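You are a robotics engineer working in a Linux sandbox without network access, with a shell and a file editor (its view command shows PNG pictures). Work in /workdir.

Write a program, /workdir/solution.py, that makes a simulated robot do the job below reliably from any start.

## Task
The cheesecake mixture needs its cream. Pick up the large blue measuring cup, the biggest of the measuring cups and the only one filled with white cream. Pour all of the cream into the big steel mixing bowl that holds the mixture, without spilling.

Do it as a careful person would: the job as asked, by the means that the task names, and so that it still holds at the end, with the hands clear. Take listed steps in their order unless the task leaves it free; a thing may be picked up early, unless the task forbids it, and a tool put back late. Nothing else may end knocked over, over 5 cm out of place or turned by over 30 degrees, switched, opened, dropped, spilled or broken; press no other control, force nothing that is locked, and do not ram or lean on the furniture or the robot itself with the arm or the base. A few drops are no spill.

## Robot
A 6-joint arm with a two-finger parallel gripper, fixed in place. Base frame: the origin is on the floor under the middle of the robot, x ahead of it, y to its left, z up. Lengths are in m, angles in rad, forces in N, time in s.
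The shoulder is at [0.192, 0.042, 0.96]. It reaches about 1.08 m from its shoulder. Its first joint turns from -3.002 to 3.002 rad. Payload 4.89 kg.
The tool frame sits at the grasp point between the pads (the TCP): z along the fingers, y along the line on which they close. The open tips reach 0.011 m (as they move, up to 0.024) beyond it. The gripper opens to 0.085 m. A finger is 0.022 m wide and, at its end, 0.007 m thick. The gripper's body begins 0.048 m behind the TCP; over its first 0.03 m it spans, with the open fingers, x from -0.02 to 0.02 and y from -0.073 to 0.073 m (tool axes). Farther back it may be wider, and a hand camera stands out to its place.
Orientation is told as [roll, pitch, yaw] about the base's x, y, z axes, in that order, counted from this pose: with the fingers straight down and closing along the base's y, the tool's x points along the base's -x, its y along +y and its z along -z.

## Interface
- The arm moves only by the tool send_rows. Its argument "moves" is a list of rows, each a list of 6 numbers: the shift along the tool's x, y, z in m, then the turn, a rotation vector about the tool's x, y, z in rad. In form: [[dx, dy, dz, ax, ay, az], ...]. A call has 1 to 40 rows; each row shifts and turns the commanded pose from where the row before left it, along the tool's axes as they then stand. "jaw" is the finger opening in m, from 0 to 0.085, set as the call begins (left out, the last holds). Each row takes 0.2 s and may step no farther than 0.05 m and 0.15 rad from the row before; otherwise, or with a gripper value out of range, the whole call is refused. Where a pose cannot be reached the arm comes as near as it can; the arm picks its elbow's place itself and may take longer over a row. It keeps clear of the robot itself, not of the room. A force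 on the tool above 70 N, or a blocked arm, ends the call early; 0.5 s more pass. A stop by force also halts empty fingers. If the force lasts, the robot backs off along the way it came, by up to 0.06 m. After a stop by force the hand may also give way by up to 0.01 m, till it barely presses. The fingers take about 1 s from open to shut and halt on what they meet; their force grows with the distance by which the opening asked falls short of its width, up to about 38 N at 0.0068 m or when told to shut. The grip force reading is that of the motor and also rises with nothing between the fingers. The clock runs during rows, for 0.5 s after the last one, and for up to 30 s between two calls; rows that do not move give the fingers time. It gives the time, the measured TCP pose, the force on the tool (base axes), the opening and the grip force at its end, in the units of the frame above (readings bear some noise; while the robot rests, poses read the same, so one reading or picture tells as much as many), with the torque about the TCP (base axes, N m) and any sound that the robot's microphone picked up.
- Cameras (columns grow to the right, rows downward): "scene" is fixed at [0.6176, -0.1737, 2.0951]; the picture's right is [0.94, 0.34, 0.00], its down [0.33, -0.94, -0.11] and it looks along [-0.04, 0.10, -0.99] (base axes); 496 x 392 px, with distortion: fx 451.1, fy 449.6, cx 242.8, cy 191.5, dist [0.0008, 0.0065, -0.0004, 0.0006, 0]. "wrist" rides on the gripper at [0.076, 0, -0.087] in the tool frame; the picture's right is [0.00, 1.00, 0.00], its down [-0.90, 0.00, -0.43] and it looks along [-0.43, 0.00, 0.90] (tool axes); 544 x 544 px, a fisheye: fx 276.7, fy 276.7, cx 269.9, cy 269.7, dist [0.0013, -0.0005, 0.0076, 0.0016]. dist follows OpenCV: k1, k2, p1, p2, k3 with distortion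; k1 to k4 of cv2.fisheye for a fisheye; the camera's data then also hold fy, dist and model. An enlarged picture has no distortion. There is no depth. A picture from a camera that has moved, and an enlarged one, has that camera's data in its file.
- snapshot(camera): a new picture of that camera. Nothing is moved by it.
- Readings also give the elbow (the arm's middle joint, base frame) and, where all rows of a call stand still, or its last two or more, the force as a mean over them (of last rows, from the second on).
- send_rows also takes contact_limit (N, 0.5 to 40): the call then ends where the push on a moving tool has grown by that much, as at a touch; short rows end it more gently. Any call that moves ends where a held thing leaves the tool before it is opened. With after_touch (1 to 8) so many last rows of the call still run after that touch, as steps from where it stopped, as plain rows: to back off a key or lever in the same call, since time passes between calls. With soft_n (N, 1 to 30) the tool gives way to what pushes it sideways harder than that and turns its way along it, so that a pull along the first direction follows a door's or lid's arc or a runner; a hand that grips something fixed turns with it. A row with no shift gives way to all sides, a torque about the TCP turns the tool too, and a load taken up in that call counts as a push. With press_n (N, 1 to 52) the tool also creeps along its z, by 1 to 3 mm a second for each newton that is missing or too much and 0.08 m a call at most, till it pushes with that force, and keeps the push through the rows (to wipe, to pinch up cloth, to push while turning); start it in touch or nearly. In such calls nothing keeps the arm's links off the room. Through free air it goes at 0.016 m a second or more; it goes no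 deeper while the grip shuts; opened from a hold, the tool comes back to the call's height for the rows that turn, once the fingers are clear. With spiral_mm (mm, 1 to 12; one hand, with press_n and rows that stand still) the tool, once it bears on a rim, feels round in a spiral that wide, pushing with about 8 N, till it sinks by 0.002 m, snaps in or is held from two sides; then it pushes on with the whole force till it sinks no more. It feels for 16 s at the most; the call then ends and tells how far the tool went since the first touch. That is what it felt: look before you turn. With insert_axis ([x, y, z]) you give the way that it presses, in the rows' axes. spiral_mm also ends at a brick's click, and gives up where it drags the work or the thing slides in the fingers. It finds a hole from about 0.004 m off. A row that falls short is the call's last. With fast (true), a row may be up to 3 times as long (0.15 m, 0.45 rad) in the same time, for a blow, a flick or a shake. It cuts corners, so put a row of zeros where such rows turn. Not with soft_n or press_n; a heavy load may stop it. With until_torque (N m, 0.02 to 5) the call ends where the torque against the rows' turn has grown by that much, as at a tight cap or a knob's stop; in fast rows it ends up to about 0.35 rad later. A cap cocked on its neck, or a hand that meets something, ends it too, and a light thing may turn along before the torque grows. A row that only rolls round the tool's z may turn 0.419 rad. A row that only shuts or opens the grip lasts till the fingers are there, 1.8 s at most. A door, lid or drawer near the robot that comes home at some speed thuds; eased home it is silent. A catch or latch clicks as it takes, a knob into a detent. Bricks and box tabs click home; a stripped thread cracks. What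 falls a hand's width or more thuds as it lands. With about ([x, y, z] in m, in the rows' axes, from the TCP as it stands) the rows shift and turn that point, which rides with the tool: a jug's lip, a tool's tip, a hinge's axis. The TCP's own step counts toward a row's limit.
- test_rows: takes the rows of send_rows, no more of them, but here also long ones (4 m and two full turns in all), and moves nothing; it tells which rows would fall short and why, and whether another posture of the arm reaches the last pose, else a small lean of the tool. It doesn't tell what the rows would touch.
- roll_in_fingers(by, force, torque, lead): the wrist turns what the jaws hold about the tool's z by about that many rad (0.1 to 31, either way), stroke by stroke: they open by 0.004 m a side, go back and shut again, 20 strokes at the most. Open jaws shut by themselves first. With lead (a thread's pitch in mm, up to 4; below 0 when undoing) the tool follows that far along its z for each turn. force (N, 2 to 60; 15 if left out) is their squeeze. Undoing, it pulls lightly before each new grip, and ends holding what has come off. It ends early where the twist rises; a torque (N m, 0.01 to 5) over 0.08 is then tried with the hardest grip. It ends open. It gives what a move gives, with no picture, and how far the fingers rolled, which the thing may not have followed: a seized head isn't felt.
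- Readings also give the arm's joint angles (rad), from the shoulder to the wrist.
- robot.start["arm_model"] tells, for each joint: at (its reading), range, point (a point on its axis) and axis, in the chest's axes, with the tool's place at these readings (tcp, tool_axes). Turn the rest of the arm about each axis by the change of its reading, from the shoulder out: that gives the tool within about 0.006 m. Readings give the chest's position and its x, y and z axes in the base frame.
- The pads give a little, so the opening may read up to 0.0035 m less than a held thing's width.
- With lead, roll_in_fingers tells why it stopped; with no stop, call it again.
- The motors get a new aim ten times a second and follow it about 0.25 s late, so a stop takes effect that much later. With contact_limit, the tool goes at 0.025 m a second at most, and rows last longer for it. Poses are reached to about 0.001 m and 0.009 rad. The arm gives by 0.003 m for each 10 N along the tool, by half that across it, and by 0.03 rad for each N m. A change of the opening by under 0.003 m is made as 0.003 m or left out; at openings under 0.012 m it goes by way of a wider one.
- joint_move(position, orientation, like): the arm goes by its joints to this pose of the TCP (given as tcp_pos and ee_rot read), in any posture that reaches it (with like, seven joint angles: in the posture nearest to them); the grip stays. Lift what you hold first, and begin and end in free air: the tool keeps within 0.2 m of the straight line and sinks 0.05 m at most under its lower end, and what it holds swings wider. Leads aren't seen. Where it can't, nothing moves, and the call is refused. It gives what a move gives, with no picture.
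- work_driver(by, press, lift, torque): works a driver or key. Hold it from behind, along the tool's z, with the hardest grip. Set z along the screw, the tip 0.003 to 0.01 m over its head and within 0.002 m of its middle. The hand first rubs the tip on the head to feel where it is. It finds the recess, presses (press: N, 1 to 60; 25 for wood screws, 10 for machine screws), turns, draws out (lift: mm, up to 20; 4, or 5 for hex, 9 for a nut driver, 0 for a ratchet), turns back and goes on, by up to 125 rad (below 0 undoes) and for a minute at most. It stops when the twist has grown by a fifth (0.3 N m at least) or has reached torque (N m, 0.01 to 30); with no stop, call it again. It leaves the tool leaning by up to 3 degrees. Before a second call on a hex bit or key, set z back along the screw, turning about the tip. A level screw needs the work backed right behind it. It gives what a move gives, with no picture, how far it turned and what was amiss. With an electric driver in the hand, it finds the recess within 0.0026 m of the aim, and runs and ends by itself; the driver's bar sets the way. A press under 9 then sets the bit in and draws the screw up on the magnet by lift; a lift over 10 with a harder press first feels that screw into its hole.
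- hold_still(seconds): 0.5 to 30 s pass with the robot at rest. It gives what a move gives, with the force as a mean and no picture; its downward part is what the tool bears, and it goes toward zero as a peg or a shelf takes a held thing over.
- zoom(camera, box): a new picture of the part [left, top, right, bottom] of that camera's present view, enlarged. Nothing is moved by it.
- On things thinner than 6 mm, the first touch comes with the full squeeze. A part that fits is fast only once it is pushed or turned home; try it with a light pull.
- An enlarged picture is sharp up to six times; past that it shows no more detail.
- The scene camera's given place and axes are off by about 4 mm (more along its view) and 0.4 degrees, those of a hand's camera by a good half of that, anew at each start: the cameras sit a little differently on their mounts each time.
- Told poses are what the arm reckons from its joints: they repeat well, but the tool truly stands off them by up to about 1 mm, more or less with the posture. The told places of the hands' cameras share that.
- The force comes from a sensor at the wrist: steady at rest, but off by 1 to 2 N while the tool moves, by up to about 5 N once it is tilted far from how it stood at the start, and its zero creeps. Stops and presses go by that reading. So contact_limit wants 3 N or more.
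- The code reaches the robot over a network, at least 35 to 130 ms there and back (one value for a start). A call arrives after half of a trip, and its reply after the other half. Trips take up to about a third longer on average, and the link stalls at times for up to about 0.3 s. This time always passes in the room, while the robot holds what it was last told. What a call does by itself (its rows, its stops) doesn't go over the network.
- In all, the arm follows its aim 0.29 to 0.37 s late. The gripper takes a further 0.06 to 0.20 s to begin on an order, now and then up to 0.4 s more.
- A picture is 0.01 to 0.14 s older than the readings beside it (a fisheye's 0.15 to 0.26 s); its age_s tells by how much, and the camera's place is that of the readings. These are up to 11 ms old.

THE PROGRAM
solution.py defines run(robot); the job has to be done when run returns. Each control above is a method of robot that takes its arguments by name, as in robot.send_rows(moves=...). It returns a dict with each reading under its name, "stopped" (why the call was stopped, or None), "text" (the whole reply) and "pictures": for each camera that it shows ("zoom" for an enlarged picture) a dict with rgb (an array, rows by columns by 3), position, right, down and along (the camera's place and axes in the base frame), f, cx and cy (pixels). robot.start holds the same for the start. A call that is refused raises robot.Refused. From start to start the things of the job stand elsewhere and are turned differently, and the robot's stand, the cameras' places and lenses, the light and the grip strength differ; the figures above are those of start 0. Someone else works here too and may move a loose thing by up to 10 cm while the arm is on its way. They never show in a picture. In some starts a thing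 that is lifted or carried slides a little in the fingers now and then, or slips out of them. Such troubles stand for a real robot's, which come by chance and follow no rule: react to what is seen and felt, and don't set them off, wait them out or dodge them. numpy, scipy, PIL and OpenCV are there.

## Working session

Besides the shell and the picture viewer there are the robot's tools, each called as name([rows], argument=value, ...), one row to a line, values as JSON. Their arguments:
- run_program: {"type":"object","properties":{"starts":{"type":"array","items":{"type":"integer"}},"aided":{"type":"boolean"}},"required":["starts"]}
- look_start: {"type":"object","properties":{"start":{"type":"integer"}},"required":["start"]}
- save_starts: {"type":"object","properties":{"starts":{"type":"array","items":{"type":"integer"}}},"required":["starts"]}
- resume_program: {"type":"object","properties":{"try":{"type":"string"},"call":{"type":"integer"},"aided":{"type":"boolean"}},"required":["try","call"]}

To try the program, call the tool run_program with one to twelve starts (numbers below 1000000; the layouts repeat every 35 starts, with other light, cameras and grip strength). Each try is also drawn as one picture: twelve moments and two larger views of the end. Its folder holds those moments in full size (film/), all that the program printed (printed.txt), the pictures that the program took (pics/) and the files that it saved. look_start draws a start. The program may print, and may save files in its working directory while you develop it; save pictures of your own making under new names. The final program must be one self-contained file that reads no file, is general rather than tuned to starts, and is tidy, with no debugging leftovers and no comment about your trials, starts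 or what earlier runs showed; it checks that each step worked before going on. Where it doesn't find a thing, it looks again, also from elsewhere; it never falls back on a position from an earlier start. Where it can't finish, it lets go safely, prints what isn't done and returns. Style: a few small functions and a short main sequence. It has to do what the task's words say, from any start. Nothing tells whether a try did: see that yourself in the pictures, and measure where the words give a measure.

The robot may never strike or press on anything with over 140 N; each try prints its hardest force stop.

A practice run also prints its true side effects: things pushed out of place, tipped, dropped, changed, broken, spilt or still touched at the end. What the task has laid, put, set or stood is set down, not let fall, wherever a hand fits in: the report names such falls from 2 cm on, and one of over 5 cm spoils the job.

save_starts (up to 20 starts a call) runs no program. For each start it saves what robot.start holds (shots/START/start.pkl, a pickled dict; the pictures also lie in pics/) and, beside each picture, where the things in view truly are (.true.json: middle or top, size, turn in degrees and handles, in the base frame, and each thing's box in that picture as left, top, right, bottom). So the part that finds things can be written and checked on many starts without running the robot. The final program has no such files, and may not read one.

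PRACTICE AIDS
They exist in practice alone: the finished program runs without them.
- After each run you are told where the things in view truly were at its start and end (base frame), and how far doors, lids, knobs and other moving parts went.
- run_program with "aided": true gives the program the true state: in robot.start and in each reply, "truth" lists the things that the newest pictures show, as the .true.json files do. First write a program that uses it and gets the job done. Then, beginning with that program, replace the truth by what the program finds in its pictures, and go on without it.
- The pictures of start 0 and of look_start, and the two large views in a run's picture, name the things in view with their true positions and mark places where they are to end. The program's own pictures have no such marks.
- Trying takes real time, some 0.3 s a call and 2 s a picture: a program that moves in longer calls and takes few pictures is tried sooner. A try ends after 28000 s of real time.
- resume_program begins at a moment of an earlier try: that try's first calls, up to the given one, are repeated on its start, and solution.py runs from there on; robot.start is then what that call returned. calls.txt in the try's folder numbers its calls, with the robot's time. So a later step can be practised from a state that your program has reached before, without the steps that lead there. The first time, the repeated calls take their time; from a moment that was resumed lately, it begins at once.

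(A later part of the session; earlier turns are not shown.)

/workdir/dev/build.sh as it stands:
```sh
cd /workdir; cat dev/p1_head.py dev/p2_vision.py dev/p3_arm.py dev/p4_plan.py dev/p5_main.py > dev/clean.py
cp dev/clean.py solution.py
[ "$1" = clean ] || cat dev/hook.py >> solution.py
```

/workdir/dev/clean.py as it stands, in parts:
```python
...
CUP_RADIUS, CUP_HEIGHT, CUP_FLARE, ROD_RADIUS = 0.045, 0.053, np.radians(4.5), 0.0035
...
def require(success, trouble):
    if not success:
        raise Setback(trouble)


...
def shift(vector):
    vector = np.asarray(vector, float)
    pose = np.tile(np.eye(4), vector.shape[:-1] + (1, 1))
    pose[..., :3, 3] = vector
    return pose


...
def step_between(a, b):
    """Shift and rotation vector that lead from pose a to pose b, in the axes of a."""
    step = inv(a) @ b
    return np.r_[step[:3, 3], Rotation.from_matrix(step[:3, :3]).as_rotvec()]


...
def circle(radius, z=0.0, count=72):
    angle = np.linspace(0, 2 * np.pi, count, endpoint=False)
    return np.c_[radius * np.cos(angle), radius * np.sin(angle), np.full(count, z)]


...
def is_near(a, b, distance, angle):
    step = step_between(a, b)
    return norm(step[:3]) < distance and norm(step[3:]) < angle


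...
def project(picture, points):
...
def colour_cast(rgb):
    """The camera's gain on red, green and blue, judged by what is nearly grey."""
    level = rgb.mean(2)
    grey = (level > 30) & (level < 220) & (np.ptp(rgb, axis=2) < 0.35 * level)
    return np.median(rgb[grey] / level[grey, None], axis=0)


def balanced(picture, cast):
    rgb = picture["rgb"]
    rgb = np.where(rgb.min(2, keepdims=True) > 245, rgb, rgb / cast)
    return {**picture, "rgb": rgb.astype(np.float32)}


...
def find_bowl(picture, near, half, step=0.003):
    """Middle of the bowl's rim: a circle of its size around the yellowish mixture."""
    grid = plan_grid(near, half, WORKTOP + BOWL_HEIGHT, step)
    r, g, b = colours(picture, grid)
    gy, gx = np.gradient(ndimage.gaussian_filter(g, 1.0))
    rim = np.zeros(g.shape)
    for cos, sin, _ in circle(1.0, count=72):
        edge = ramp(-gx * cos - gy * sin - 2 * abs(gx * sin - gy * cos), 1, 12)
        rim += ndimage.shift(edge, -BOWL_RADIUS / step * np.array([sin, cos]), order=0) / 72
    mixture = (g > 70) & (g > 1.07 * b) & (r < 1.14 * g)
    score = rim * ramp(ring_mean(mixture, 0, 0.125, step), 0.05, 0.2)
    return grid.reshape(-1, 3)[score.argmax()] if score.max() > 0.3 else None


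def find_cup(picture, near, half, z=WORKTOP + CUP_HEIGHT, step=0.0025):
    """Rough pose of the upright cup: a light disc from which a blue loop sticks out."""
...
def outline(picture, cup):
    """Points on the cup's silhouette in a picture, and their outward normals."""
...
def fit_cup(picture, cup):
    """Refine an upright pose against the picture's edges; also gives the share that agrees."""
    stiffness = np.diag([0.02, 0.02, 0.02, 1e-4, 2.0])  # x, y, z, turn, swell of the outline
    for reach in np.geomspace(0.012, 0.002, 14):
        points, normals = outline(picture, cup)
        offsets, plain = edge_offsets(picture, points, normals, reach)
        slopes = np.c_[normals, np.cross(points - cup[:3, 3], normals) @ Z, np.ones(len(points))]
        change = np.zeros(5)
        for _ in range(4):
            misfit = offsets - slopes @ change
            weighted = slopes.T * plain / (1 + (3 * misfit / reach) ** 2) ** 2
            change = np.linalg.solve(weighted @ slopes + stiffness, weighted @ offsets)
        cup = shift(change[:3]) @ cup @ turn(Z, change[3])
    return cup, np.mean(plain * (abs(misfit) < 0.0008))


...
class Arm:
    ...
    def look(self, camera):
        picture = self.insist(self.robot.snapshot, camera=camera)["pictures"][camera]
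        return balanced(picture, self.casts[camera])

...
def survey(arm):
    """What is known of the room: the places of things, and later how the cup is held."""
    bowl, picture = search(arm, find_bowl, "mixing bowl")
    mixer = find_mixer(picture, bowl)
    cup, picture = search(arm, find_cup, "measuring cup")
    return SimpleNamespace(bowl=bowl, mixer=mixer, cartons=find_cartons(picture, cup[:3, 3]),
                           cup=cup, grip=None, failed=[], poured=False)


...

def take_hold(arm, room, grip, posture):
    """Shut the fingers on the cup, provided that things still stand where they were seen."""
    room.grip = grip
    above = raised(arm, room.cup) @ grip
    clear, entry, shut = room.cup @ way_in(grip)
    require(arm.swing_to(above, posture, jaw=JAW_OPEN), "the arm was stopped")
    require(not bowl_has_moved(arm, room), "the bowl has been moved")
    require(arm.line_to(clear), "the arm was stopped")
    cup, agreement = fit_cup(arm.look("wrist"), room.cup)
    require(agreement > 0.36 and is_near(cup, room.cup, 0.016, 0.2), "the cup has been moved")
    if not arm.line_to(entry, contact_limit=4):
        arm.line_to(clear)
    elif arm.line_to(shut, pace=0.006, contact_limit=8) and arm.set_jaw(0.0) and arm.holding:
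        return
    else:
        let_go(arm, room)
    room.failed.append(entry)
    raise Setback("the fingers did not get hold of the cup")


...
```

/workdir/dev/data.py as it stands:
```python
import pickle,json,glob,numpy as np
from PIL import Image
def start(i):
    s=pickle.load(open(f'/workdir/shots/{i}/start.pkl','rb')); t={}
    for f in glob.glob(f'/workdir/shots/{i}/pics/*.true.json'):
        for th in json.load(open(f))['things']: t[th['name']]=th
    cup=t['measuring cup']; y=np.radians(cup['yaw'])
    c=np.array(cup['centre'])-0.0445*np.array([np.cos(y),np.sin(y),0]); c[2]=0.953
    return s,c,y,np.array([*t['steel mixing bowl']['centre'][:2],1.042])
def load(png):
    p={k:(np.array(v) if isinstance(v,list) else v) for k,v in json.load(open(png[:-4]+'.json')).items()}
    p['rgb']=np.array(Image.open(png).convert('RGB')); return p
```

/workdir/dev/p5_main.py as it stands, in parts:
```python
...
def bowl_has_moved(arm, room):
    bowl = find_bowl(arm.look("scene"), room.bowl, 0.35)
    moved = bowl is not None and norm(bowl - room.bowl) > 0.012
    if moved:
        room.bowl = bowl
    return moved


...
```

View /workdir/dev/ends_020.png

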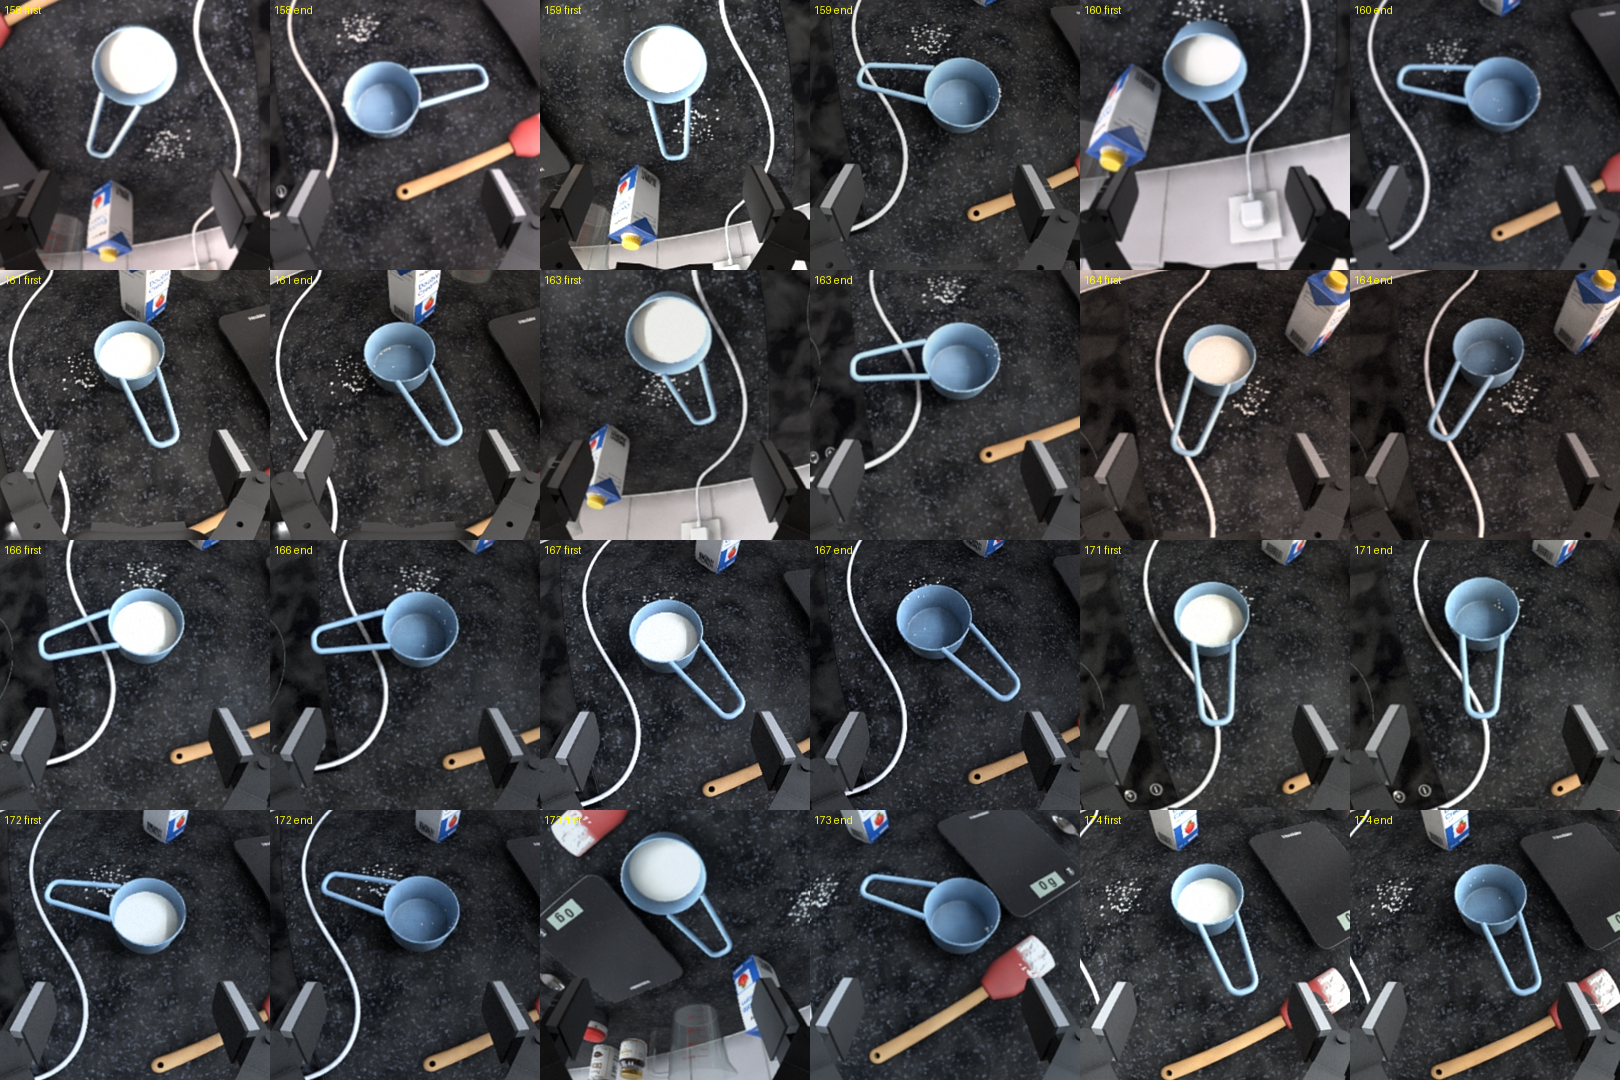

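View /workdir/runs/020_start171/film.png

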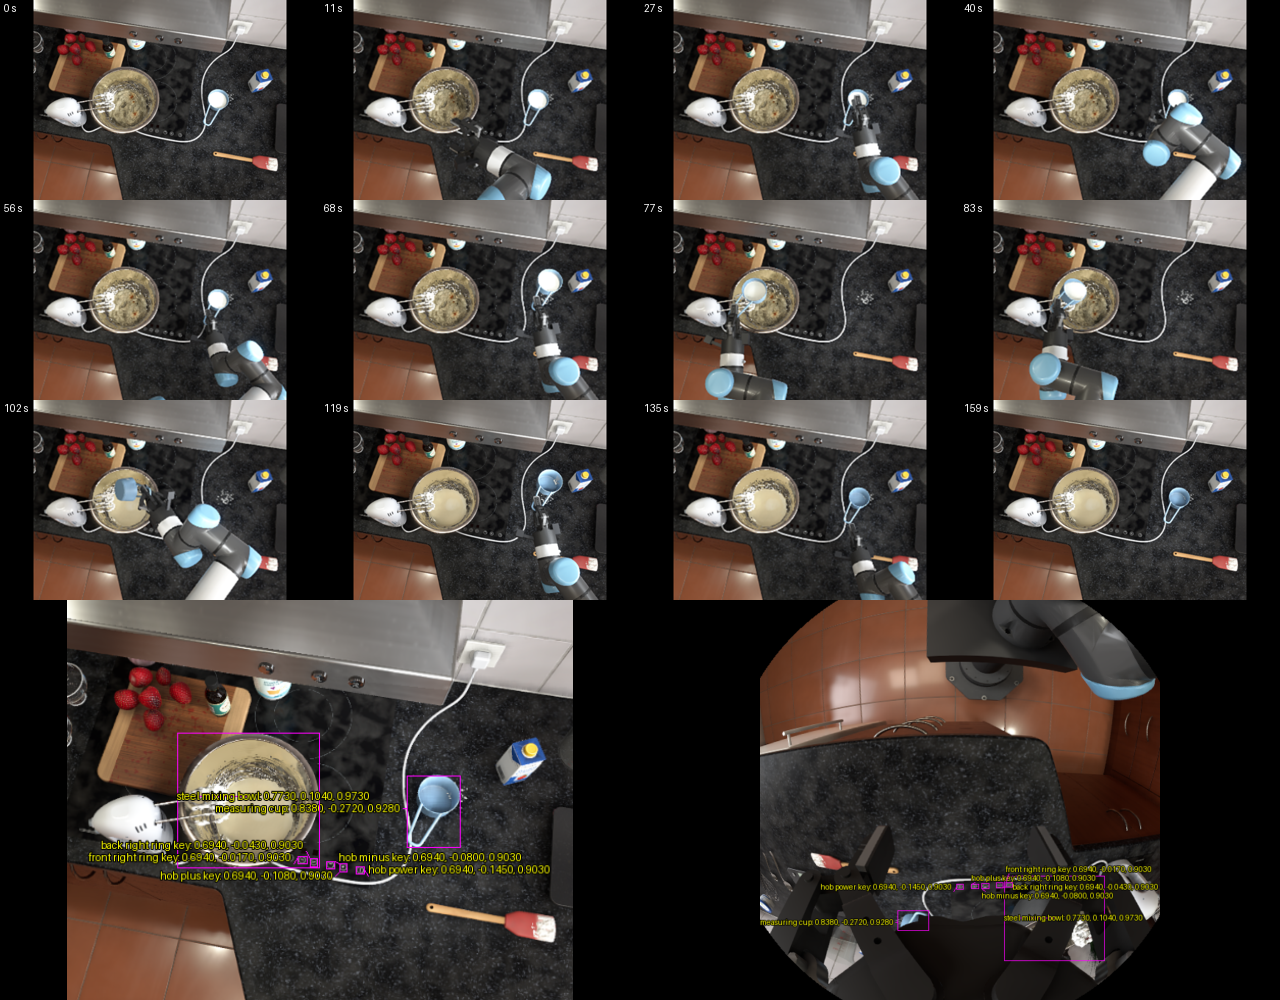

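```bash
cd /workdir && cat > dev/t11.py <<'E'
import json,sys,glob,numpy as np,cv2
from PIL import Image
G={};exec(open(sys.argv[1]).read(),G); globals().update({k:v for k,v in G.items() if not k.startswith('__')})
def load(f):
    p=json.load(open(f[:-4]+'.json')); p={k:(np.array(v) if isinstance(v,list) else v) for k,v in p.items()}; p['rgb']=np.array(Image.open(f).convert('RGB')); return p
tiles=[]
for d in sorted(g for a in sys.argv[2:] for g in glob.glob(a)):
    ws=sorted(glob.glob(d+'/pics/*_wrist.png')); cast=colour_cast(load(ws[0])['rgb']); cup=None; out=[]
    for f in ws[1:-1]:
        raw=load(f); p=balanced(raw,cast)
        if cup is None:
            near=p['position']+p['along']*(0.953-p['position'][2])/p['along'][2]
            rough=find_cup(p,near,0.15)
            if rough is None: continue
            c,a=fit_cup(p,rough); ray=c[:3,3]-p['position']; cup=shift(ray/ray[2]*(rough[2,3]-c[2,3]))@c
            out.append('look %.2f'%a)
        else:
            c,a=fit_cup(p,cup); s=step_between(cup,c)
            out.append('check %.2f d=%.1fmm %.1fdeg'%(a,norm(s[:3])*1e3,np.degrees(s[5])))
            im=cv2.resize(raw['rgb'],None,fx=2,fy=2,interpolation=cv2.INTER_CUBIC)
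            for cc,col in((cup,(255,0,0)),(c,(0,255,0))):
                px=project(p,outline(p,cc)[0])
                for u,v in px: cv2.circle(im,(int(2*u+1),int(2*v+1)),1,col,-1)
            m=np.clip((px.min(0)+px.max(0)).astype(int),270,1088-270)
            tiles.append((a,im[m[1]-270:m[1]+270,m[0]-270:m[0]+270])); cup=None
    print(d,*out,sep=' | ')
tiles.sort(key=lambda t:t[0]); T=[t[1] for t in tiles[:6]]
while len(T)%3: T.append(0*T[0])
Image.fromarray(np.vstack([np.hstack(T[i:i+3]) for i in range(0,len(T),3)])).save('dev/checks.png')
E
time python3 dev/t11.py dev/clean.py 'runs/020*'
```

```text
runs/020_start158 | look 0.94 | check 0.92 d=1.2mm 0.6deg | look 0.90 | check 0.69 d=1.3mm 1.1deg
runs/020_start159 | look 0.96 | check 0.74 d=4.5mm -0.1deg | look 0.89 | check 0.67 d=8.6mm -2.1deg
runs/020_start160 | look 0.93 | check 0.74 d=6.1mm -0.3deg | look 0.89 | check 0.69 d=10.4mm -1.8deg
runs/020_start161 | look 0.90 | check 0.59 d=12.6mm 0.4deg
runs/020_start163 | look 0.95 | check 0.72 d=4.9mm -1.4deg | look 0.91 | check 0.64 d=5.4mm -1.7deg
runs/020_start164 | look 0.86 | check 0.60 d=10.6mm -1.6deg
runs/020_start166 | look 0.90 | check 0.60 d=3.8mm -1.4deg
runs/020_start167 | look 0.89 | check 0.70 d=8.5mm 0.7deg
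runs/020_start171 | look 0.87 | check 0.54 d=7.3mm 14.5deg | look 0.85 | check 0.64 d=4.6mm 3.2deg
runs/020_start172 | look 0.88 | check 0.64 d=2.0mm -1.8deg
runs/020_start173 | look 0.96 | check 0.90 d=4.7mm -0.3deg | look 0.88 | check 0.38 d=4.3mm 0.6deg
runs/020_start174 | look 0.88 | check 0.59 d=9.9mm 0.8deg
real	0m8.469s
user	0m7.891s
sys	0m0.989s
```

View /workdir/dev/checks.png

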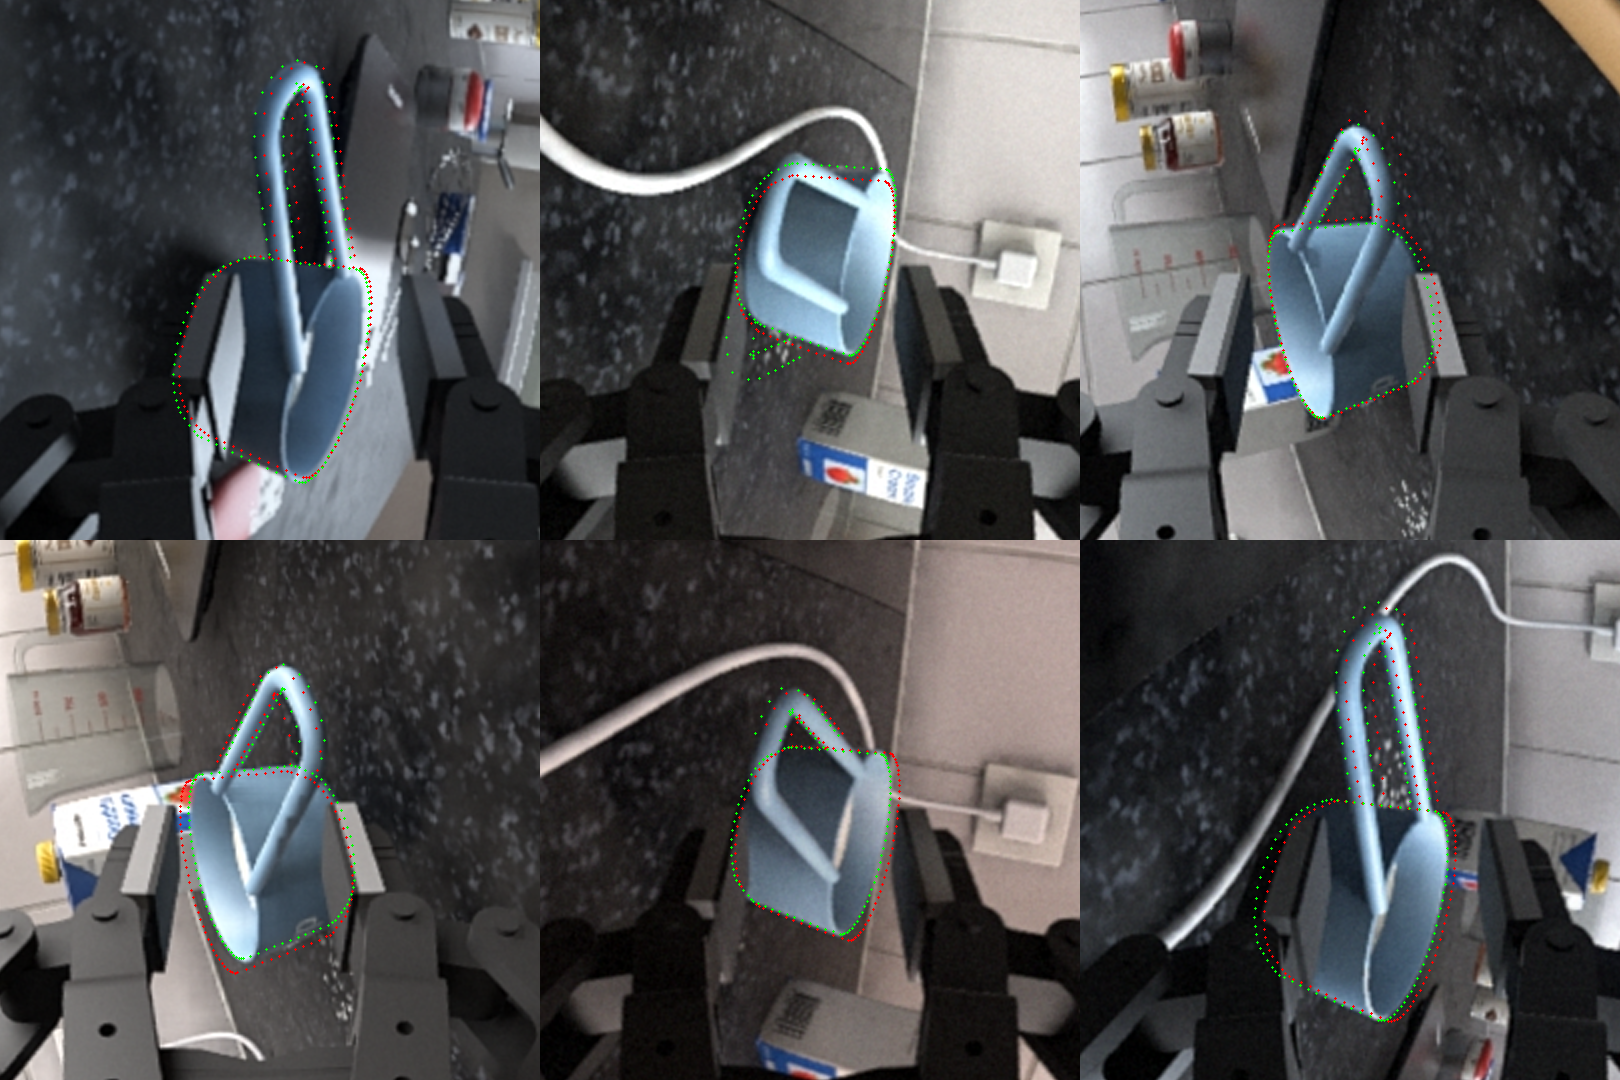

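```bash
cd /workdir && cp dev/clean.py dev/clean_020.py && python3 - <<'E'
def sub(f,a,b):
    s=open(f).read(); assert s.count(a)==1,(f,a,s.count(a)); open(f,'w').write(s.replace(a,b))
sub('dev/p2_vision.py','''        slopes = np.c_[normals, np.cross(points - cup[:3, 3], normals) @ Z, np.ones(len(points))]
''','''        levers = points - cup[:3, 3]
        on_handle = norm(levers[:, :2], axis=1) > CUP_RADIUS + 0.001
        slopes = np.c_[normals, np.cross(levers, normals) @ Z * on_handle, np.ones(len(points))]
''')
sub('dev/p5_main.py','''def take_hold(''','''def cup_seems_moved(arm, room):
    """A glance from beside the cup; not repeated where a look from above has proved it wrong."""
    if any(is_near(cup, room.cup, 0.008, 0.1) for cup in room.doubted):
        return False
    cup, agreement = fit_cup(arm.look("wrist"), room.cup)
    moved = agreement < 0.36 or not is_near(cup, room.cup, 0.016, 0.2)
    if moved:
        room.doubted.append(room.cup)
    return moved


def take_hold(''')
sub('dev/p5_main.py','''    cup, agreement = fit_cup(arm.look("wrist"), room.cup)
    require(agreement > 0.36 and is_near(cup, room.cup, 0.016, 0.2), "the cup has been moved")
''','''    require(not cup_seems_moved(arm, room), "the cup seems to have been moved")
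''')
sub('dev/p5_main.py','failed=[], poured','failed=[], doubted=[], poured')
E
sh dev/build.sh clean; awk 'length>100' solution.py; python3 dev/t11.py dev/clean.py 'runs/020*' 'runs/019*' 'runs/017*' 'runs/016*'; head -32 runs/020_start158/calls.txt | tr '\n' ';'; cat dev/t8.py
```

```text
runs/016_start22 | look 0.92 | check 0.68 d=5.4mm 0.4deg
runs/016_start3 | look 0.97 | check 0.69 d=1.0mm -0.3deg | look 0.88 | check 0.63 d=4.3mm -1.7deg
runs/016_start31 | look 0.87 | check 0.66 d=3.4mm -0.0deg
runs/016_start5 | look 0.97 | check 0.92 d=2.7mm 0.3deg | look 0.72 | check 0.08 d=4.6mm -3.4deg | look 0.91 | check 0.71 d=6.8mm 0.8deg
runs/017_start16 | look 0.96 | check 0.74 d=6.1mm 0.2deg | look 0.90 | check 0.67 d=5.5mm -1.9deg
runs/017_start2 | look 0.96 | check 0.74 d=1.8mm 0.6deg
runs/017_start25 | look 0.85 | check 0.67 d=6.9mm -0.1deg | look 0.86 | check 0.68 d=10.9mm -1.9deg
runs/017_start28 | look 0.88 | check 0.67 d=3.5mm 0.6deg
runs/017_start29 | look 0.84 | check 0.75 d=2.2mm -0.7deg | look 0.87 | check 0.65 d=4.1mm -2.3deg
runs/017_start30 | look 0.96 | check 0.83 d=4.8mm -0.4deg | look 0.89 | check 0.58 d=5.7mm -2.2deg
runs/017_start4 | look 0.93 | check 0.81 d=3.6mm 0.6deg | look 0.97 | check 0.79 d=3.5mm 0.2deg
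runs/017_start8 | look 0.93 | check 0.81 d=3.6mm 0.0deg | look 0.94 | check 0.69 d=4.5mm -1.7deg
runs/019_start105 | look 0.95 | check 0.61 d=2.1mm -0.4deg | look 0.88 | check 0.64 d=3.1mm -1.7deg
runs/019_start106 | look 0.87 | check 0.59 d=4.0mm 0.3deg
runs/019_start111 | look 0.85 | check 0.53 d=6.5mm -1.6deg
runs/019_start112 | look 0.90 | check 0.65 d=6.1mm 0.8deg
runs/019_start114 | look 0.89 | check 0.48 d=0.8mm -1.2deg
runs/019_start115 | look 0.87 | check 0.58 d=13.6mm -1.4deg
runs/019_start116 | look 0.93 | check 0.80 d=5.2mm -0.2deg | look 0.87 | check 0.66 d=6.0mm -1.5deg
runs/019_start117 | look 0.95 | check 0.78 d=1.0mm -1.4deg | look 0.88 | check 0.66 d=2.3mm -2.4deg
runs/019_start118 | look 0.90 | check 0.64 d=7.3mm 0.5deg
runs/019_start119 | look 0.88 | check 0.52 d=6.6mm 0.0deg
runs/019_start120 | look 0.87 | check 0.73 d=10.4mm -0.3deg
runs/019_start122 | look 0.85 | check 0.58 d=4.1mm -0.9deg
runs/020_start158 | look 0.94 | check 0.92 d=1.2mm 0.6deg | look 0.91 | check 0.69 d=1.3mm 1.1deg
runs/020_start159 | look 0.96 | check 0.74 d=4.5mm -0.1deg | look 0.89 | check 0.67 d=8.7mm -2.1deg
runs/020_start160 | look 0.93 | check 0.74 d=6.1mm -0.4deg | look 0.89 | check 0.70 d=10.4mm -1.8deg
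runs/020_start161 | look 0.90 | check 0.59 d=12.6mm 0.4deg
runs/020_start163 | look 0.95 | check 0.73 d=4.9mm -1.4deg | look 0.91 | check 0.64 d=5.4mm -1.7deg
runs/020_start164 | look 0.86 | check 0.60 d=10.3mm -1.5deg
runs/020_start166 | look 0.90 | check 0.60 d=3.8mm -1.4deg
runs/020_start167 | look 0.89 | check 0.69 d=8.5mm 0.7deg
runs/020_start171 | look 0.87 | check 0.67 d=4.5mm -0.0deg | look 0.85 | check 0.65 d=4.7mm -0.0deg
runs/020_start172 | look 0.88 | check 0.64 d=2.0mm -1.8deg
runs/020_start173 | look 0.96 | check 0.90 d=4.7mm -0.3deg | look 0.89 | check 0.38 d=4.2mm 0.6deg
runs/020_start174 | look 0.88 | check 0.59 d=10.1mm 0.6deg
1 3.1 s send_rows;2 3.2 s snapshot;3 3.6 s snapshot;4 10.8 s send_rows;5 10.9 s snapshot;6 17.6 s send_rows;7 17.7 s snapshot;8 20.6 s send_rows;9 20.7 s snapshot;10 24.8 s send_rows;11 26.7 s send_rows;12 28.2 s send_rows;13 30.3 s send_rows;14 36.2 s send_rows;15 38.0 s send_rows;16 39.5 s send_rows;17 41.4 s send_rows;18 43.9 s send_rows;19 46.8 s send_rows;20 52.1 s send_rows;21 54.1 s joint_move;22 60.2 s send_rows;23 60.3 s snapshot;24 66.7 s send_rows;25 66.8 s snapshot;26 70.2 s send_rows;27 70.2 s snapshot;28 74.3 s send_rows;29 78.5 s send_rows;30 80.2 s send_rows;31 83.1 s send_rows;32 87.2 s send_rows;import sys,re; sys.path.insert(0,'/workdir/dev')
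from dry import *
def mv(m):
    if m.held is None: m.cup=m.G['shift']([-0.04,-0.06,0])@m.cup@m.G['turn'](m.G['Z'],0.4)
def case(a):
    i,n,f=a
    try: r=dry(i,{n:mv if f=='move' else f})
    except Exception as e: r='CRASH '+repr(e)
    r=r.replace("'The cream is in the bowl and the cup stands on the worktop.'",'OK').replace('Trying again: ','')
    return '%s@%d '%(f,n)+re.sub(r'slack 0.129@\d+|cpu \d+|calls \d+ t \d+|overs \d+|off \S+','',r)
if __name__=='__main__':
    from multiprocessing import Pool
    i,N=int(sys.argv[1]),int(sys.argv[2])
    for r in Pool().imap(case,[(i,n,f) for f in sys.argv[3:] for n in range(1,N)]):
        if not re.fullmatch(r'\S+ \d+\s+grasps \d\s+\[OK\]\s*',r): print(re.sub(' +',' ',r),flush=True)
```

```bash
cd /workdir && python3 dev/brief.py runs/016_start5; grep -n -A3 ' wrist ' runs/016_start5/log.txt | cut -c1-130 | head -40; tail -29 runs/020_start158/calls.txt | tr '\n' ';'; echo; tail -27 runs/020_start159/calls.txt | tr '\n' ';'
```

```text
016_start5 f.97 turn f.92 w4 15:touch f.91 phi-75 f.71 w7 f.94 wall []
7:4 wrist ([0.882, -0.232, 0.928], -66.0, 0)
8-    find_cup [ 0.8806 -0.2331  0.9275] [  0.   0. -66.]
9-    fit_cup [ 0.8808 -0.231   0.9302] [  0.   -0.  -65.9] share 0.97
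10-    find_cartons [[1.029, -0.351, 1.0, 0.045]]
--
16:7 wrist ([0.882, -0.232, 0.928], -66.0, 0)
17-    fit_cup [ 0.8818 -0.2322  0.9298] [  0.   -0.  -65.6] share 0.92
18-8 move 8 21.6 [0.8336, -0.1583, 0.9623] [-0.5, -0.7, -0.4] 0.0364 0.2  [0.12, -0.07, 0.01]
19-9 move 6 23.5 [0.8344, -0.1575, 0.9615] [-0.4, -0.3, -0.3] 0.0364 0.0  [0.08, -0.07, 0.03]
--
22:12 wrist ([0.881, -0.23, 0.929], -65.0, 2)
23-13 move 20 32.0 [0.8139, -0.1585, 0.9679] [-0.6, -0.3, -2.4] 0.0036 16.4  [0.14, -0.11, 0.0]
24:14 wrist ([0.803, -0.244, 0.93], -106.0, 3)
25-15 move 6 33.8 [0.8136, -0.1596, 0.9629] [-0.6, -0.5, -0.4] 0.0036 16.4 {'stopped': "stopped in row 5: the force on the tool ch
26-16 move 1 35.3 [0.8136, -0.1596, 0.963] [-0.5, -0.1, 0.8] 0.036 0.0  [0.06, -0.04, -0.01]
27-17 move 6 37.2 [0.815, -0.1593, 0.9605] [-0.5, -0.3, 0.3] 0.036 0.0  [0.1, -0.05, -0.01]
--
33:23 wrist ([0.804, -0.245, 0.928], -106.0, 0)
34-    find_cup [ 0.8041 -0.245   0.9275] [   0.    0. -105.]
35-    fit_cup [ 0.8032 -0.2437  0.9298] [   0.    -0.  -105.6] share 0.91
36-    find_cartons [[1.03, -0.35, 1.0, 0.045]]
--
41:26 wrist ([0.804, -0.245, 0.928], -106.0, 0)
42-    fit_cup [ 0.7992 -0.2472  0.9296] [   0.    -0.  -104.8] share 0.71
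43-27 move 8 68.5 [0.7997, -0.2801, 0.9519] [-1.9, 0.3, -0.4] 0.036 0.1  [0.15, -0.15, -0.08]
44-28 move 18 72.9 [0.8097, -0.2712, 0.971] [-2.0, 0.5, -0.2] 0.036 0.1  [0.16, 0.02, -0.13]
--
47:31 wrist ([0.807, -0.25, 0.978], -100.0, 2)
48-32 move 17 81.4 [0.7994, -0.2805, 1.159] [-1.7, 0.4, -1.6] 0.0068 19.4  [0.05, 0.08, -0.13]
49:33 wrist ([0.808, -0.249, 1.135], -100.0, 2)
50-34 move 28 88.0 [0.8478, 0.0371, 1.1589] [-0.7, -0.1, -2.5] 0.0068 20.2  [0.05, -0.08, 0.03]
51:35 wrist ([0.844, 0.069, 1.135], -80.0, 2)
52-36 scene ([0.844, 0.069, 1.135], -80.0, 2)
53-    find_bowl [0.822  0.2031 1.042 ]
54-37 move 40 97.0 [0.847, 0.124, 1.1848] [-1.1, 0.1, -0.8] 0.0068 19.2  [0.15, -0.08, -0.04]
--
56:39 wrist ([0.843, 0.184, 1.134], 69.0, 120)
57-40 move 15 109.6 [0.8469, 0.2209, 1.1508] [-1.7, 0.1, -0.5] 0.0068 20.1  [0.21, -0.08, -0.04]
58-41 move 36 117.5 [0.8462, 0.0376, 1.1592] [-1.1, 1.2, -1.1] 0.0068 19.9  [0.13, -0.03, -0.19]
59:42 wrist ([0.842, 0.07, 1.135], -80.0, 2)
32 87.2 s send_rows;33 87.3 s snapshot;34 88.1 s snapshot;35 95.0 s send_rows;36 95.1 s snapshot;37 97.4 s send_rows;38 97.5 s snapshot;39 100.7 s send_rows;40 103.8 s send_rows;41 106.9 s send_rows;42 110.0 s send_rows;43 113.1 s send_rows;44 116.2 s send_rows;45 119.3 s send_rows;46 122.2 s send_rows;47 130.8 s send_rows;48 137.3 s send_rows;49 137.4 s snapshot;50 142.2 s send_rows;51 146.3 s send_rows;52 147.8 s send_rows;53 152.1 s send_rows;54 154.6 s send_rows;55 157.8 s send_rows;56 163.1 s send_rows;57 163.2 s snapshot;58 170.0 s send_rows;59 172.0 s joint_move;60 176.9 s send_rows;
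32 90.5 s send_rows;33 90.5 s snapshot;34 91.4 s snapshot;35 99.8 s send_rows;36 99.9 s snapshot;37 103.2 s send_rows;38 106.3 s send_rows;39 109.5 s send_rows;40 112.7 s send_rows;41 115.9 s send_rows;42 119.1 s send_rows;43 122.3 s send_rows;44 125.3 s send_rows;45 134.1 s send_rows;46 142.2 s send_rows;47 142.3 s snapshot;48 147.3 s send_rows;49 151.5 s send_rows;50 153.1 s send_rows;51 157.4 s send_rows;52 159.8 s send_rows;53 163.2 s send_rows;54 168.7 s send_rows;55 168.8 s snapshot;56 175.6 s send_rows;57 177.7 s joint_move;58 182.6 s send_rows;
```

```bash
cd /workdir && (time python3 dev/t8.py 1 20 move) 2>&1 | cut -c1-250; (time python3 dev/dry.py $(seq 0 34)) 2>&1 | sed "s/'The cream is in the bowl and the cup stands on the worktop.'/OK/" | cut -c1-160
```

```text
move@1 1 grasps 1 carton 0.011@9 [OK] 
move@2 1 grasps 1 carton 0.011@10 [OK] 
move@3 1 grasps 1 carton 0.011@10 [OK] 
move@4 1 grasps 1 carton 0.011@10 [OK] 
move@5 1 grasps 1 carton 0.011@14 ['the cup seems to have been moved.', OK] 
move@6 1 grasps 1 carton 0.011@14 ['the cup seems to have been moved.', OK] 
move@7 1 grasps 1 slack -0.200@24 bowl 0.020@23 carton 0.011@9 [OK] 
move@8 1 grasps 1 slack -0.200@24 bowl 0.020@23 carton 0.011@9 [OK] 
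move@9 1 grasps 1 slack -0.200@24 bowl 0.020@23 carton 0.011@9 [OK] 
move@10 1 grasps 1 carton 0.024@9 [OK] 
move@11 1 grasps 1 carton 0.024@9 [OK] 
move@12 1 grasps 1 carton 0.024@9 [OK] 
move@13 1 grasps 1 carton 0.024@9 [OK] 
move@14 1 grasps 1 carton 0.024@9 [OK] 
move@15 1 grasps 1 carton 0.024@9 [OK] 
move@16 1 grasps 1 carton 0.024@9 [OK] 
move@17 1 grasps 1 carton 0.024@9 [OK] 
move@18 1 grasps 1 carton 0.024@9 [OK] 
move@19 1 grasps 1 carton 0.024@9 [OK] 

real	0m21.483s
user	0m39.680s
sys	0m0.474s
0 calls 46 t 173 grasps 2 overs 2  off 0.00  slack 0.129@17 [OK] cpu 3
1 calls 32 t 125 grasps 1 overs 2  off 0.00  slack 0.129@2 carton 0.024@9 [OK] cpu 2
2 calls 32 t 124 grasps 1 overs 2  off 0.00  slack 0.115@28 bowl 0.024@15 [OK] cpu 2
3 calls 45 t 170 grasps 2 overs 2  off 0.05  slack 0.129@16 [OK] cpu 3
4 calls 45 t 168 grasps 2 overs 2  off 0.10  slack 0.129@43 [OK] cpu 4
5 calls 45 t 161 grasps 2 overs 2  off 0.00  slack 0.129@15 [OK] cpu 3
6 calls 32 t 128 grasps 1 overs 2  off 0.00  slack 0.129@3 [OK] cpu 2
7 calls 32 t 125 grasps 1 overs 2  off 0.00  slack 0.129@30 [OK] cpu 2
8 calls 45 t 167 grasps 2 overs 2  off 0.05  slack 0.129@16 [OK] cpu 4
9 calls 32 t 129 grasps 1 overs 2  off 0.00  slack 0.129@2 [OK] cpu 2
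10 calls 32 t 128 grasps 1 overs 2  off 0.00  slack 0.129@3 [OK] cpu 2
11 calls 45 t 167 grasps 2 overs 2  off 0.16  slack 0.129@15 [OK] cpu 4
12 calls 45 t 165 grasps 2 overs 2  off 0.00  slack 0.129@16 [OK] cpu 4
13 calls 32 t 125 grasps 1 overs 2  off 0.00  slack 0.129@2 [OK] cpu 2
14 calls 32 t 126 grasps 1 overs 2  off 0.00  slack 0.129@3 [OK] cpu 2
15 calls 32 t 125 grasps 1 overs 2  off 0.00  slack 0.129@30 [OK] cpu 2
16 calls 45 t 165 grasps 2 overs 2  off 0.16  slack 0.129@16 carton 0.020@9 [OK] cpu 4
17 calls 32 t 129 grasps 1 overs 2  off 0.00  slack 0.129@2 [OK] cpu 2
18 calls 45 t 165 grasps 2 overs 2  off 0.00  slack 0.129@43 [OK] cpu 3
19 calls 45 t 170 grasps 2 overs 2  off 0.05  slack 0.129@15 [OK] cpu 6
20 calls 45 t 167 grasps 2 overs 2  off 0.16  slack 0.129@16 [OK] cpu 4
21 calls 32 t 127 grasps 1 overs 2  off 0.00  slack 0.129@30 [OK] cpu 3
22 calls 32 t 124 grasps 1 overs 2  off 0.00  slack 0.129@30 [OK] cpu 2
23 calls 45 t 168 grasps 2 overs 2  off 0.05  slack 0.129@16 [OK] cpu 5
24 calls 32 t 128 grasps 1 overs 2  off 0.00  slack 0.129@2 [OK] cpu 3
25 calls 45 t 169 grasps 2 overs 2  off 0.16  slack 0.129@43 carton 0.025@9 [OK] cpu 5
26 calls 32 t 128 grasps 1 overs 2  off 0.00  slack 0.129@2 [OK] cpu 2
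27 calls 32 t 126 grasps 1 overs 2  off 0.00  slack 0.129@3 [OK] cpu 2
28 calls 32 t 125 grasps 1 overs 2  off 0.00  slack 0.129@30 [OK] cpu 2
29 calls 45 t 169 grasps 2 overs 2  off 0.16  slack 0.129@15 [OK] cpu 4
30 calls 45 t 168 grasps 2 overs 2  off 0.00  slack 0.129@16 carton 0.020@9 [OK] cpu 5
31 calls 32 t 129 grasps 1 overs 2  off 0.00  slack 0.061@6 [OK] cpu 2
32 calls 32 t 128 grasps 1 overs 2  off 0.00  slack 0.129@2 [OK] cpu 2
33 calls 45 t 167 grasps 2 overs 2  off 0.00  slack 0.129@15 [OK] cpu 4
34 calls 32 t 128 grasps 1 overs 2  off 0.00  slack 0.129@30 [OK] cpu 2

real	0m54.626s
user	1m43.628s
sys	0m3.036s
```

```bash
cd /workdir && cat > dev/t12.py <<'E'
import json,sys,glob,numpy as np,cv2
from PIL import Image
from multiprocessing import Pool
src=open(sys.argv[1]).read().replace("    return grid.reshape(-1, 3)[score.argmax()] if","    DBG[:]=[score.max()]\n    return grid.reshape(-1, 3)[score.argmax()] if")
G={'DBG':[]};exec(src,G); globals().update({k:v for k,v in G.items() if not k.startswith('__')})
def load(f):
    p=json.load(open(f[:-4]+'.json')); p={k:(np.array(v) if isinstance(v,list) else v) for k,v in p.items()}; p['rgb']=np.array(Image.open(f).convert('RGB')); return p
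def one(d):
    ws=sorted(glob.glob(d+'/pics/*_scene.png')); cast=colour_cast(load(ws[0])['rgb']); out=[]
    b0=find_bowl(balanced(load(ws[1]),cast),np.array([0.85,0.15,0.9]),0.35); out.append('%s %.2f'%(b0[:2].round(3),DBG[0]))
    for f in ws[3:-1]:
        b=find_bowl(balanced(load(f),cast),b0,0.35)
        out.append('%s:%s %.2f'%(f.split('/')[-1][:3],'-' if b is None else ((b-b0)[:2]*1e3).round().astype(int).tolist(),DBG[0]))
    return ' | '.join([d[5:],*out])
if __name__=='__main__':
    for r in Pool().imap(one,sorted(g for a in sys.argv[2:] for g in glob.glob(a))): print(r)
E
time python3 dev/t12.py dev/clean.py 'runs/020*' 'runs/019*' 'runs/017*'
```

```text
017_start16 | [0.716 0.457] 0.57 | 009:[1, 1] 0.74 | 034:[1, -2] 0.75 | 045:[1, -2] 0.75 | 046:[1, -2] 0.75 | 049:[1, 1] 0.55
017_start2 | [0.776 0.193] 0.66 | 012:[-2, -2] 0.65 | 023:[-2, -2] 0.66 | 024:[-2, -2] 0.66 | 027:[-2, 1] 0.54
017_start25 | [0.815 0.208] 0.51 | 010:[1, -2] 0.51 | 036:[1, -2] 0.52 | 047:[1, -2] 0.52 | 048:[1, -2] 0.52 | 051:[-2, -2] 0.41
017_start28 | [0.824 0.097] 0.71 | 012:[1, -2] 0.72 | 023:[1, -2] 0.73 | 024:[1, -2] 0.73 | 027:[1, -2] 0.67
017_start29 | [0.827 0.199] 0.53 | 010:[1, -2] 0.54 | 036:[1, -2] 0.54 | 047:[1, -2] 0.54 | 048:[1, -2] 0.54 | 051:[1, -2] 0.41
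017_start30 | [0.782 0.151] 0.68 | 010:[1, 1] 0.69 | 036:[1, 1] 0.72 | 047:[1, 1] 0.72 | 048:[1, 1] 0.71 | 051:[4, 1] 0.56
017_start4 | [0.827 0.193] 0.72 | 009:[-2, 1] 0.71 | 035:[-2, -2] 0.73 | 046:[-2, 1] 0.72 | 047:[-2, -2] 0.72 | 050:[-2, 1] 0.63
017_start8 | [0.773 0.193] 0.74 | 009:[1, 1] 0.78 | 034:[1, 1] 0.78 | 045:[1, 1] 0.79 | 046:[1, 1] 0.79 | 049:[1, 1] 0.62
019_start105 | [0.836 0.148] 0.81 | 009:[1, 1] 0.81 | 036:[1, 1] 0.81 | 047:[1, 1] 0.81 | 048:[1, 1] 0.81 | 051:[1, 4] 0.50
019_start106 | [0.827 0.208] 0.76 | 012:[1, 1] 0.75 | 023:[1, 1] 0.75 | 024:[1, 1] 0.75 | 027:[1, -2] 0.63
019_start111 | [0.824 0.1  ] 0.53 | 012:[1, -2] 0.53 | 023:[1, -2] 0.54 | 024:[1, -2] 0.54 | 027:[1, 1] 0.47
019_start112 | [0.821 0.154] 0.77 | 012:[1, 1] 0.77 | 023:[1, 1] 0.77 | 024:[1, 1] 0.77 | 027:[1, 1] 0.69
019_start114 | [0.821 0.154] 0.58 | 012:[-2, 1] 0.54 | 023:[-2, 1] 0.54 | 024:[-2, 1] 0.55 | 027:[1, 4] 0.53
019_start115 | [0.815 0.202] 0.64 | 012:[1, 1] 0.64 | 023:[1, -2] 0.66 | 024:[1, -2] 0.67 | 027:[1, 1] 0.66
019_start116 | [0.728 0.259] 0.53 | 009:[1, -2] 0.52 | 034:[1, -2] 0.50 | 045:[1, -2] 0.51 | 046:[1, -2] 0.50 | 049:[1, 1] 0.47
019_start117 | [0.728 0.259] 0.73 | 009:[-2, 1] 0.73 | 035:[1, 1] 0.73 | 046:[1, 1] 0.73 | 047:[1, 1] 0.73 | 050:[-2, 1] 0.66
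019_start118 | [0.83  0.208] 0.68 | 012:[-2, -2] 0.68 | 023:[-2, -2] 0.68 | 024:[-2, -2] 0.68 | 027:[-2, -2] 0.52
019_start119 | [0.818 0.151] 0.65 | 012:[1, 1] 0.65 | 023:[1, -2] 0.66 | 024:[1, 1] 0.65 | 027:[1, -2] 0.56
019_start120 | [0.779 0.208] 0.70 | 012:[-2, -2] 0.72 | 023:[-2, -2] 0.72 | 024:[-2, -2] 0.71 | 027:[-2, -2] 0.56
019_start122 | [0.776 0.16 ] 0.76 | 015:[1, 1] 0.77 | 026:[1, 1] 0.77 | 027:[1, 1] 0.77 | 030:[1, 1] 0.63
020_start158 | [0.875 0.157] 0.71 | 009:[1, 1] 0.71 | 035:[1, 1] 0.72 | 046:[1, 1] 0.72 | 047:[1, 1] 0.72 | 050:[-5, -11] 0.52 | 052:[1, 1] 0.56
020_start159 | [0.818 0.157] 0.71 | 008:[1, 1] 0.72 | 034:[1, 1] 0.73 | 045:[1, 1] 0.74 | 046:[1, 1] 0.73 | 049:[4, 4] 0.61
020_start160 | [0.767 0.151] 0.68 | 009:[-2, 1] 0.66 | 035:[1, 1] 0.67 | 046:[-2, 1] 0.67 | 047:[-2, 1] 0.67 | 050:[4, 4] 0.59
020_start161 | [0.821 0.148] 0.56 | 012:[1, 1] 0.57 | 023:[1, 1] 0.57 | 024:[1, 1] 0.56 | 027:[1, 1] 0.46
020_start163 | [0.866 0.151] 0.70 | 009:[1, 1] 0.69 | 035:[1, 1] 0.69 | 046:[1, 1] 0.69 | 047:[1, 1] 0.69 | 050:[1, 1] 0.64
020_start164 | [0.776 0.202] 0.75 | 012:[1, -2] 0.75 | 023:[1, -2] 0.76 | 024:[1, -2] 0.75 | 027:[-2, 1] 0.67
020_start166 | [0.821 0.202] 0.77 | 012:[1, 1] 0.77 | 023:[1, -2] 0.78 | 024:[1, -2] 0.78 | 027:[1, -2] 0.59
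020_start167 | [0.824 0.151] 0.62 | 012:[-2, 1] 0.61 | 023:[-2, 1] 0.62 | 024:[-2, 1] 0.62 | 027:[1, -11] 0.44
020_start171 | [0.77 0.1 ] 0.72 | 012:[1, 1] 0.71 | 022:[1, 1] 0.70 | 033:[1, 1] 0.71 | 034:[-2, -2] 0.71 | 037:[-2, -2] 0.59
020_start172 | [0.821 0.148] 0.67 | 012:[1, -2] 0.67 | 023:[1, -2] 0.67 | 024:[1, -2] 0.68 | 027:[4, 1] 0.59
020_start173 | [0.818 0.103] 0.74 | 009:[1, 1] 0.77 | 034:[1, 1] 0.77 | 045:[1, 1] 0.77 | 046:[1, 1] 0.77 | 049:[1, 4] 0.63
020_start174 | [0.869 0.151] 0.62 | 012:[-2, -2] 0.60 | 023:[-2, -2] 0.61 | 024:[-2, -2] 0.61 | 027:[-2, -2] 0.44
real	0m6.940s
user	0m12.511s
sys	0m0.511s
```

```bash
cd /workdir && sed -i 's/norm(bowl - room.bowl) > 0.012/norm(bowl - room.bowl) > 0.016/' dev/p5_main.py && sh dev/build.sh clean && grep -n '0.016' solution.py && python3 dev/dry.py 0 1 && python3 -c "
import random; random.seed(7); L=list(range(35)); random.shuffle(L); S=[35*random.randrange(20,28000)+l for l in L]+[35*777+31]
for i in range(0,36,12): print(S[i:i+12],[s%35 for s in S[i:i+12]])"
```

```text
671:    moved = bowl is not None and norm(bowl - room.bowl) > 0.016
682:    moved = agreement < 0.36 or not is_near(cup, room.cup, 0.016, 0.2)
0 calls 46 t 173 grasps 2 overs 2  off 0.00  slack 0.129@17 ['The cream is in the bowl and the cup stands on the worktop.'] cpu 3
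1 calls 32 t 125 grasps 1 overs 2  off 0.00  slack 0.129@2 carton 0.024@9 ['The cream is in the bowl and the cup stands on the worktop.'] cpu 2
[166114, 620810, 135794, 655450, 354503, 643240, 936684, 782877, 207982, 118887, 667716, 655828] [4, 15, 29, 5, 23, 10, 14, 32, 12, 27, 21, 33]
[733425, 216182, 427778, 112448, 628887, 817424, 72714, 647968, 69085, 710629, 236886, 570026] [0, 22, 8, 28, 7, 34, 19, 13, 30, 24, 6, 16]
[781026, 610523, 491096, 892111, 360972, 534686, 672247, 520418, 415405, 344479, 285620, 27226] [1, 18, 11, 31, 17, 26, 2, 3, 25, 9, 20, 31]
```

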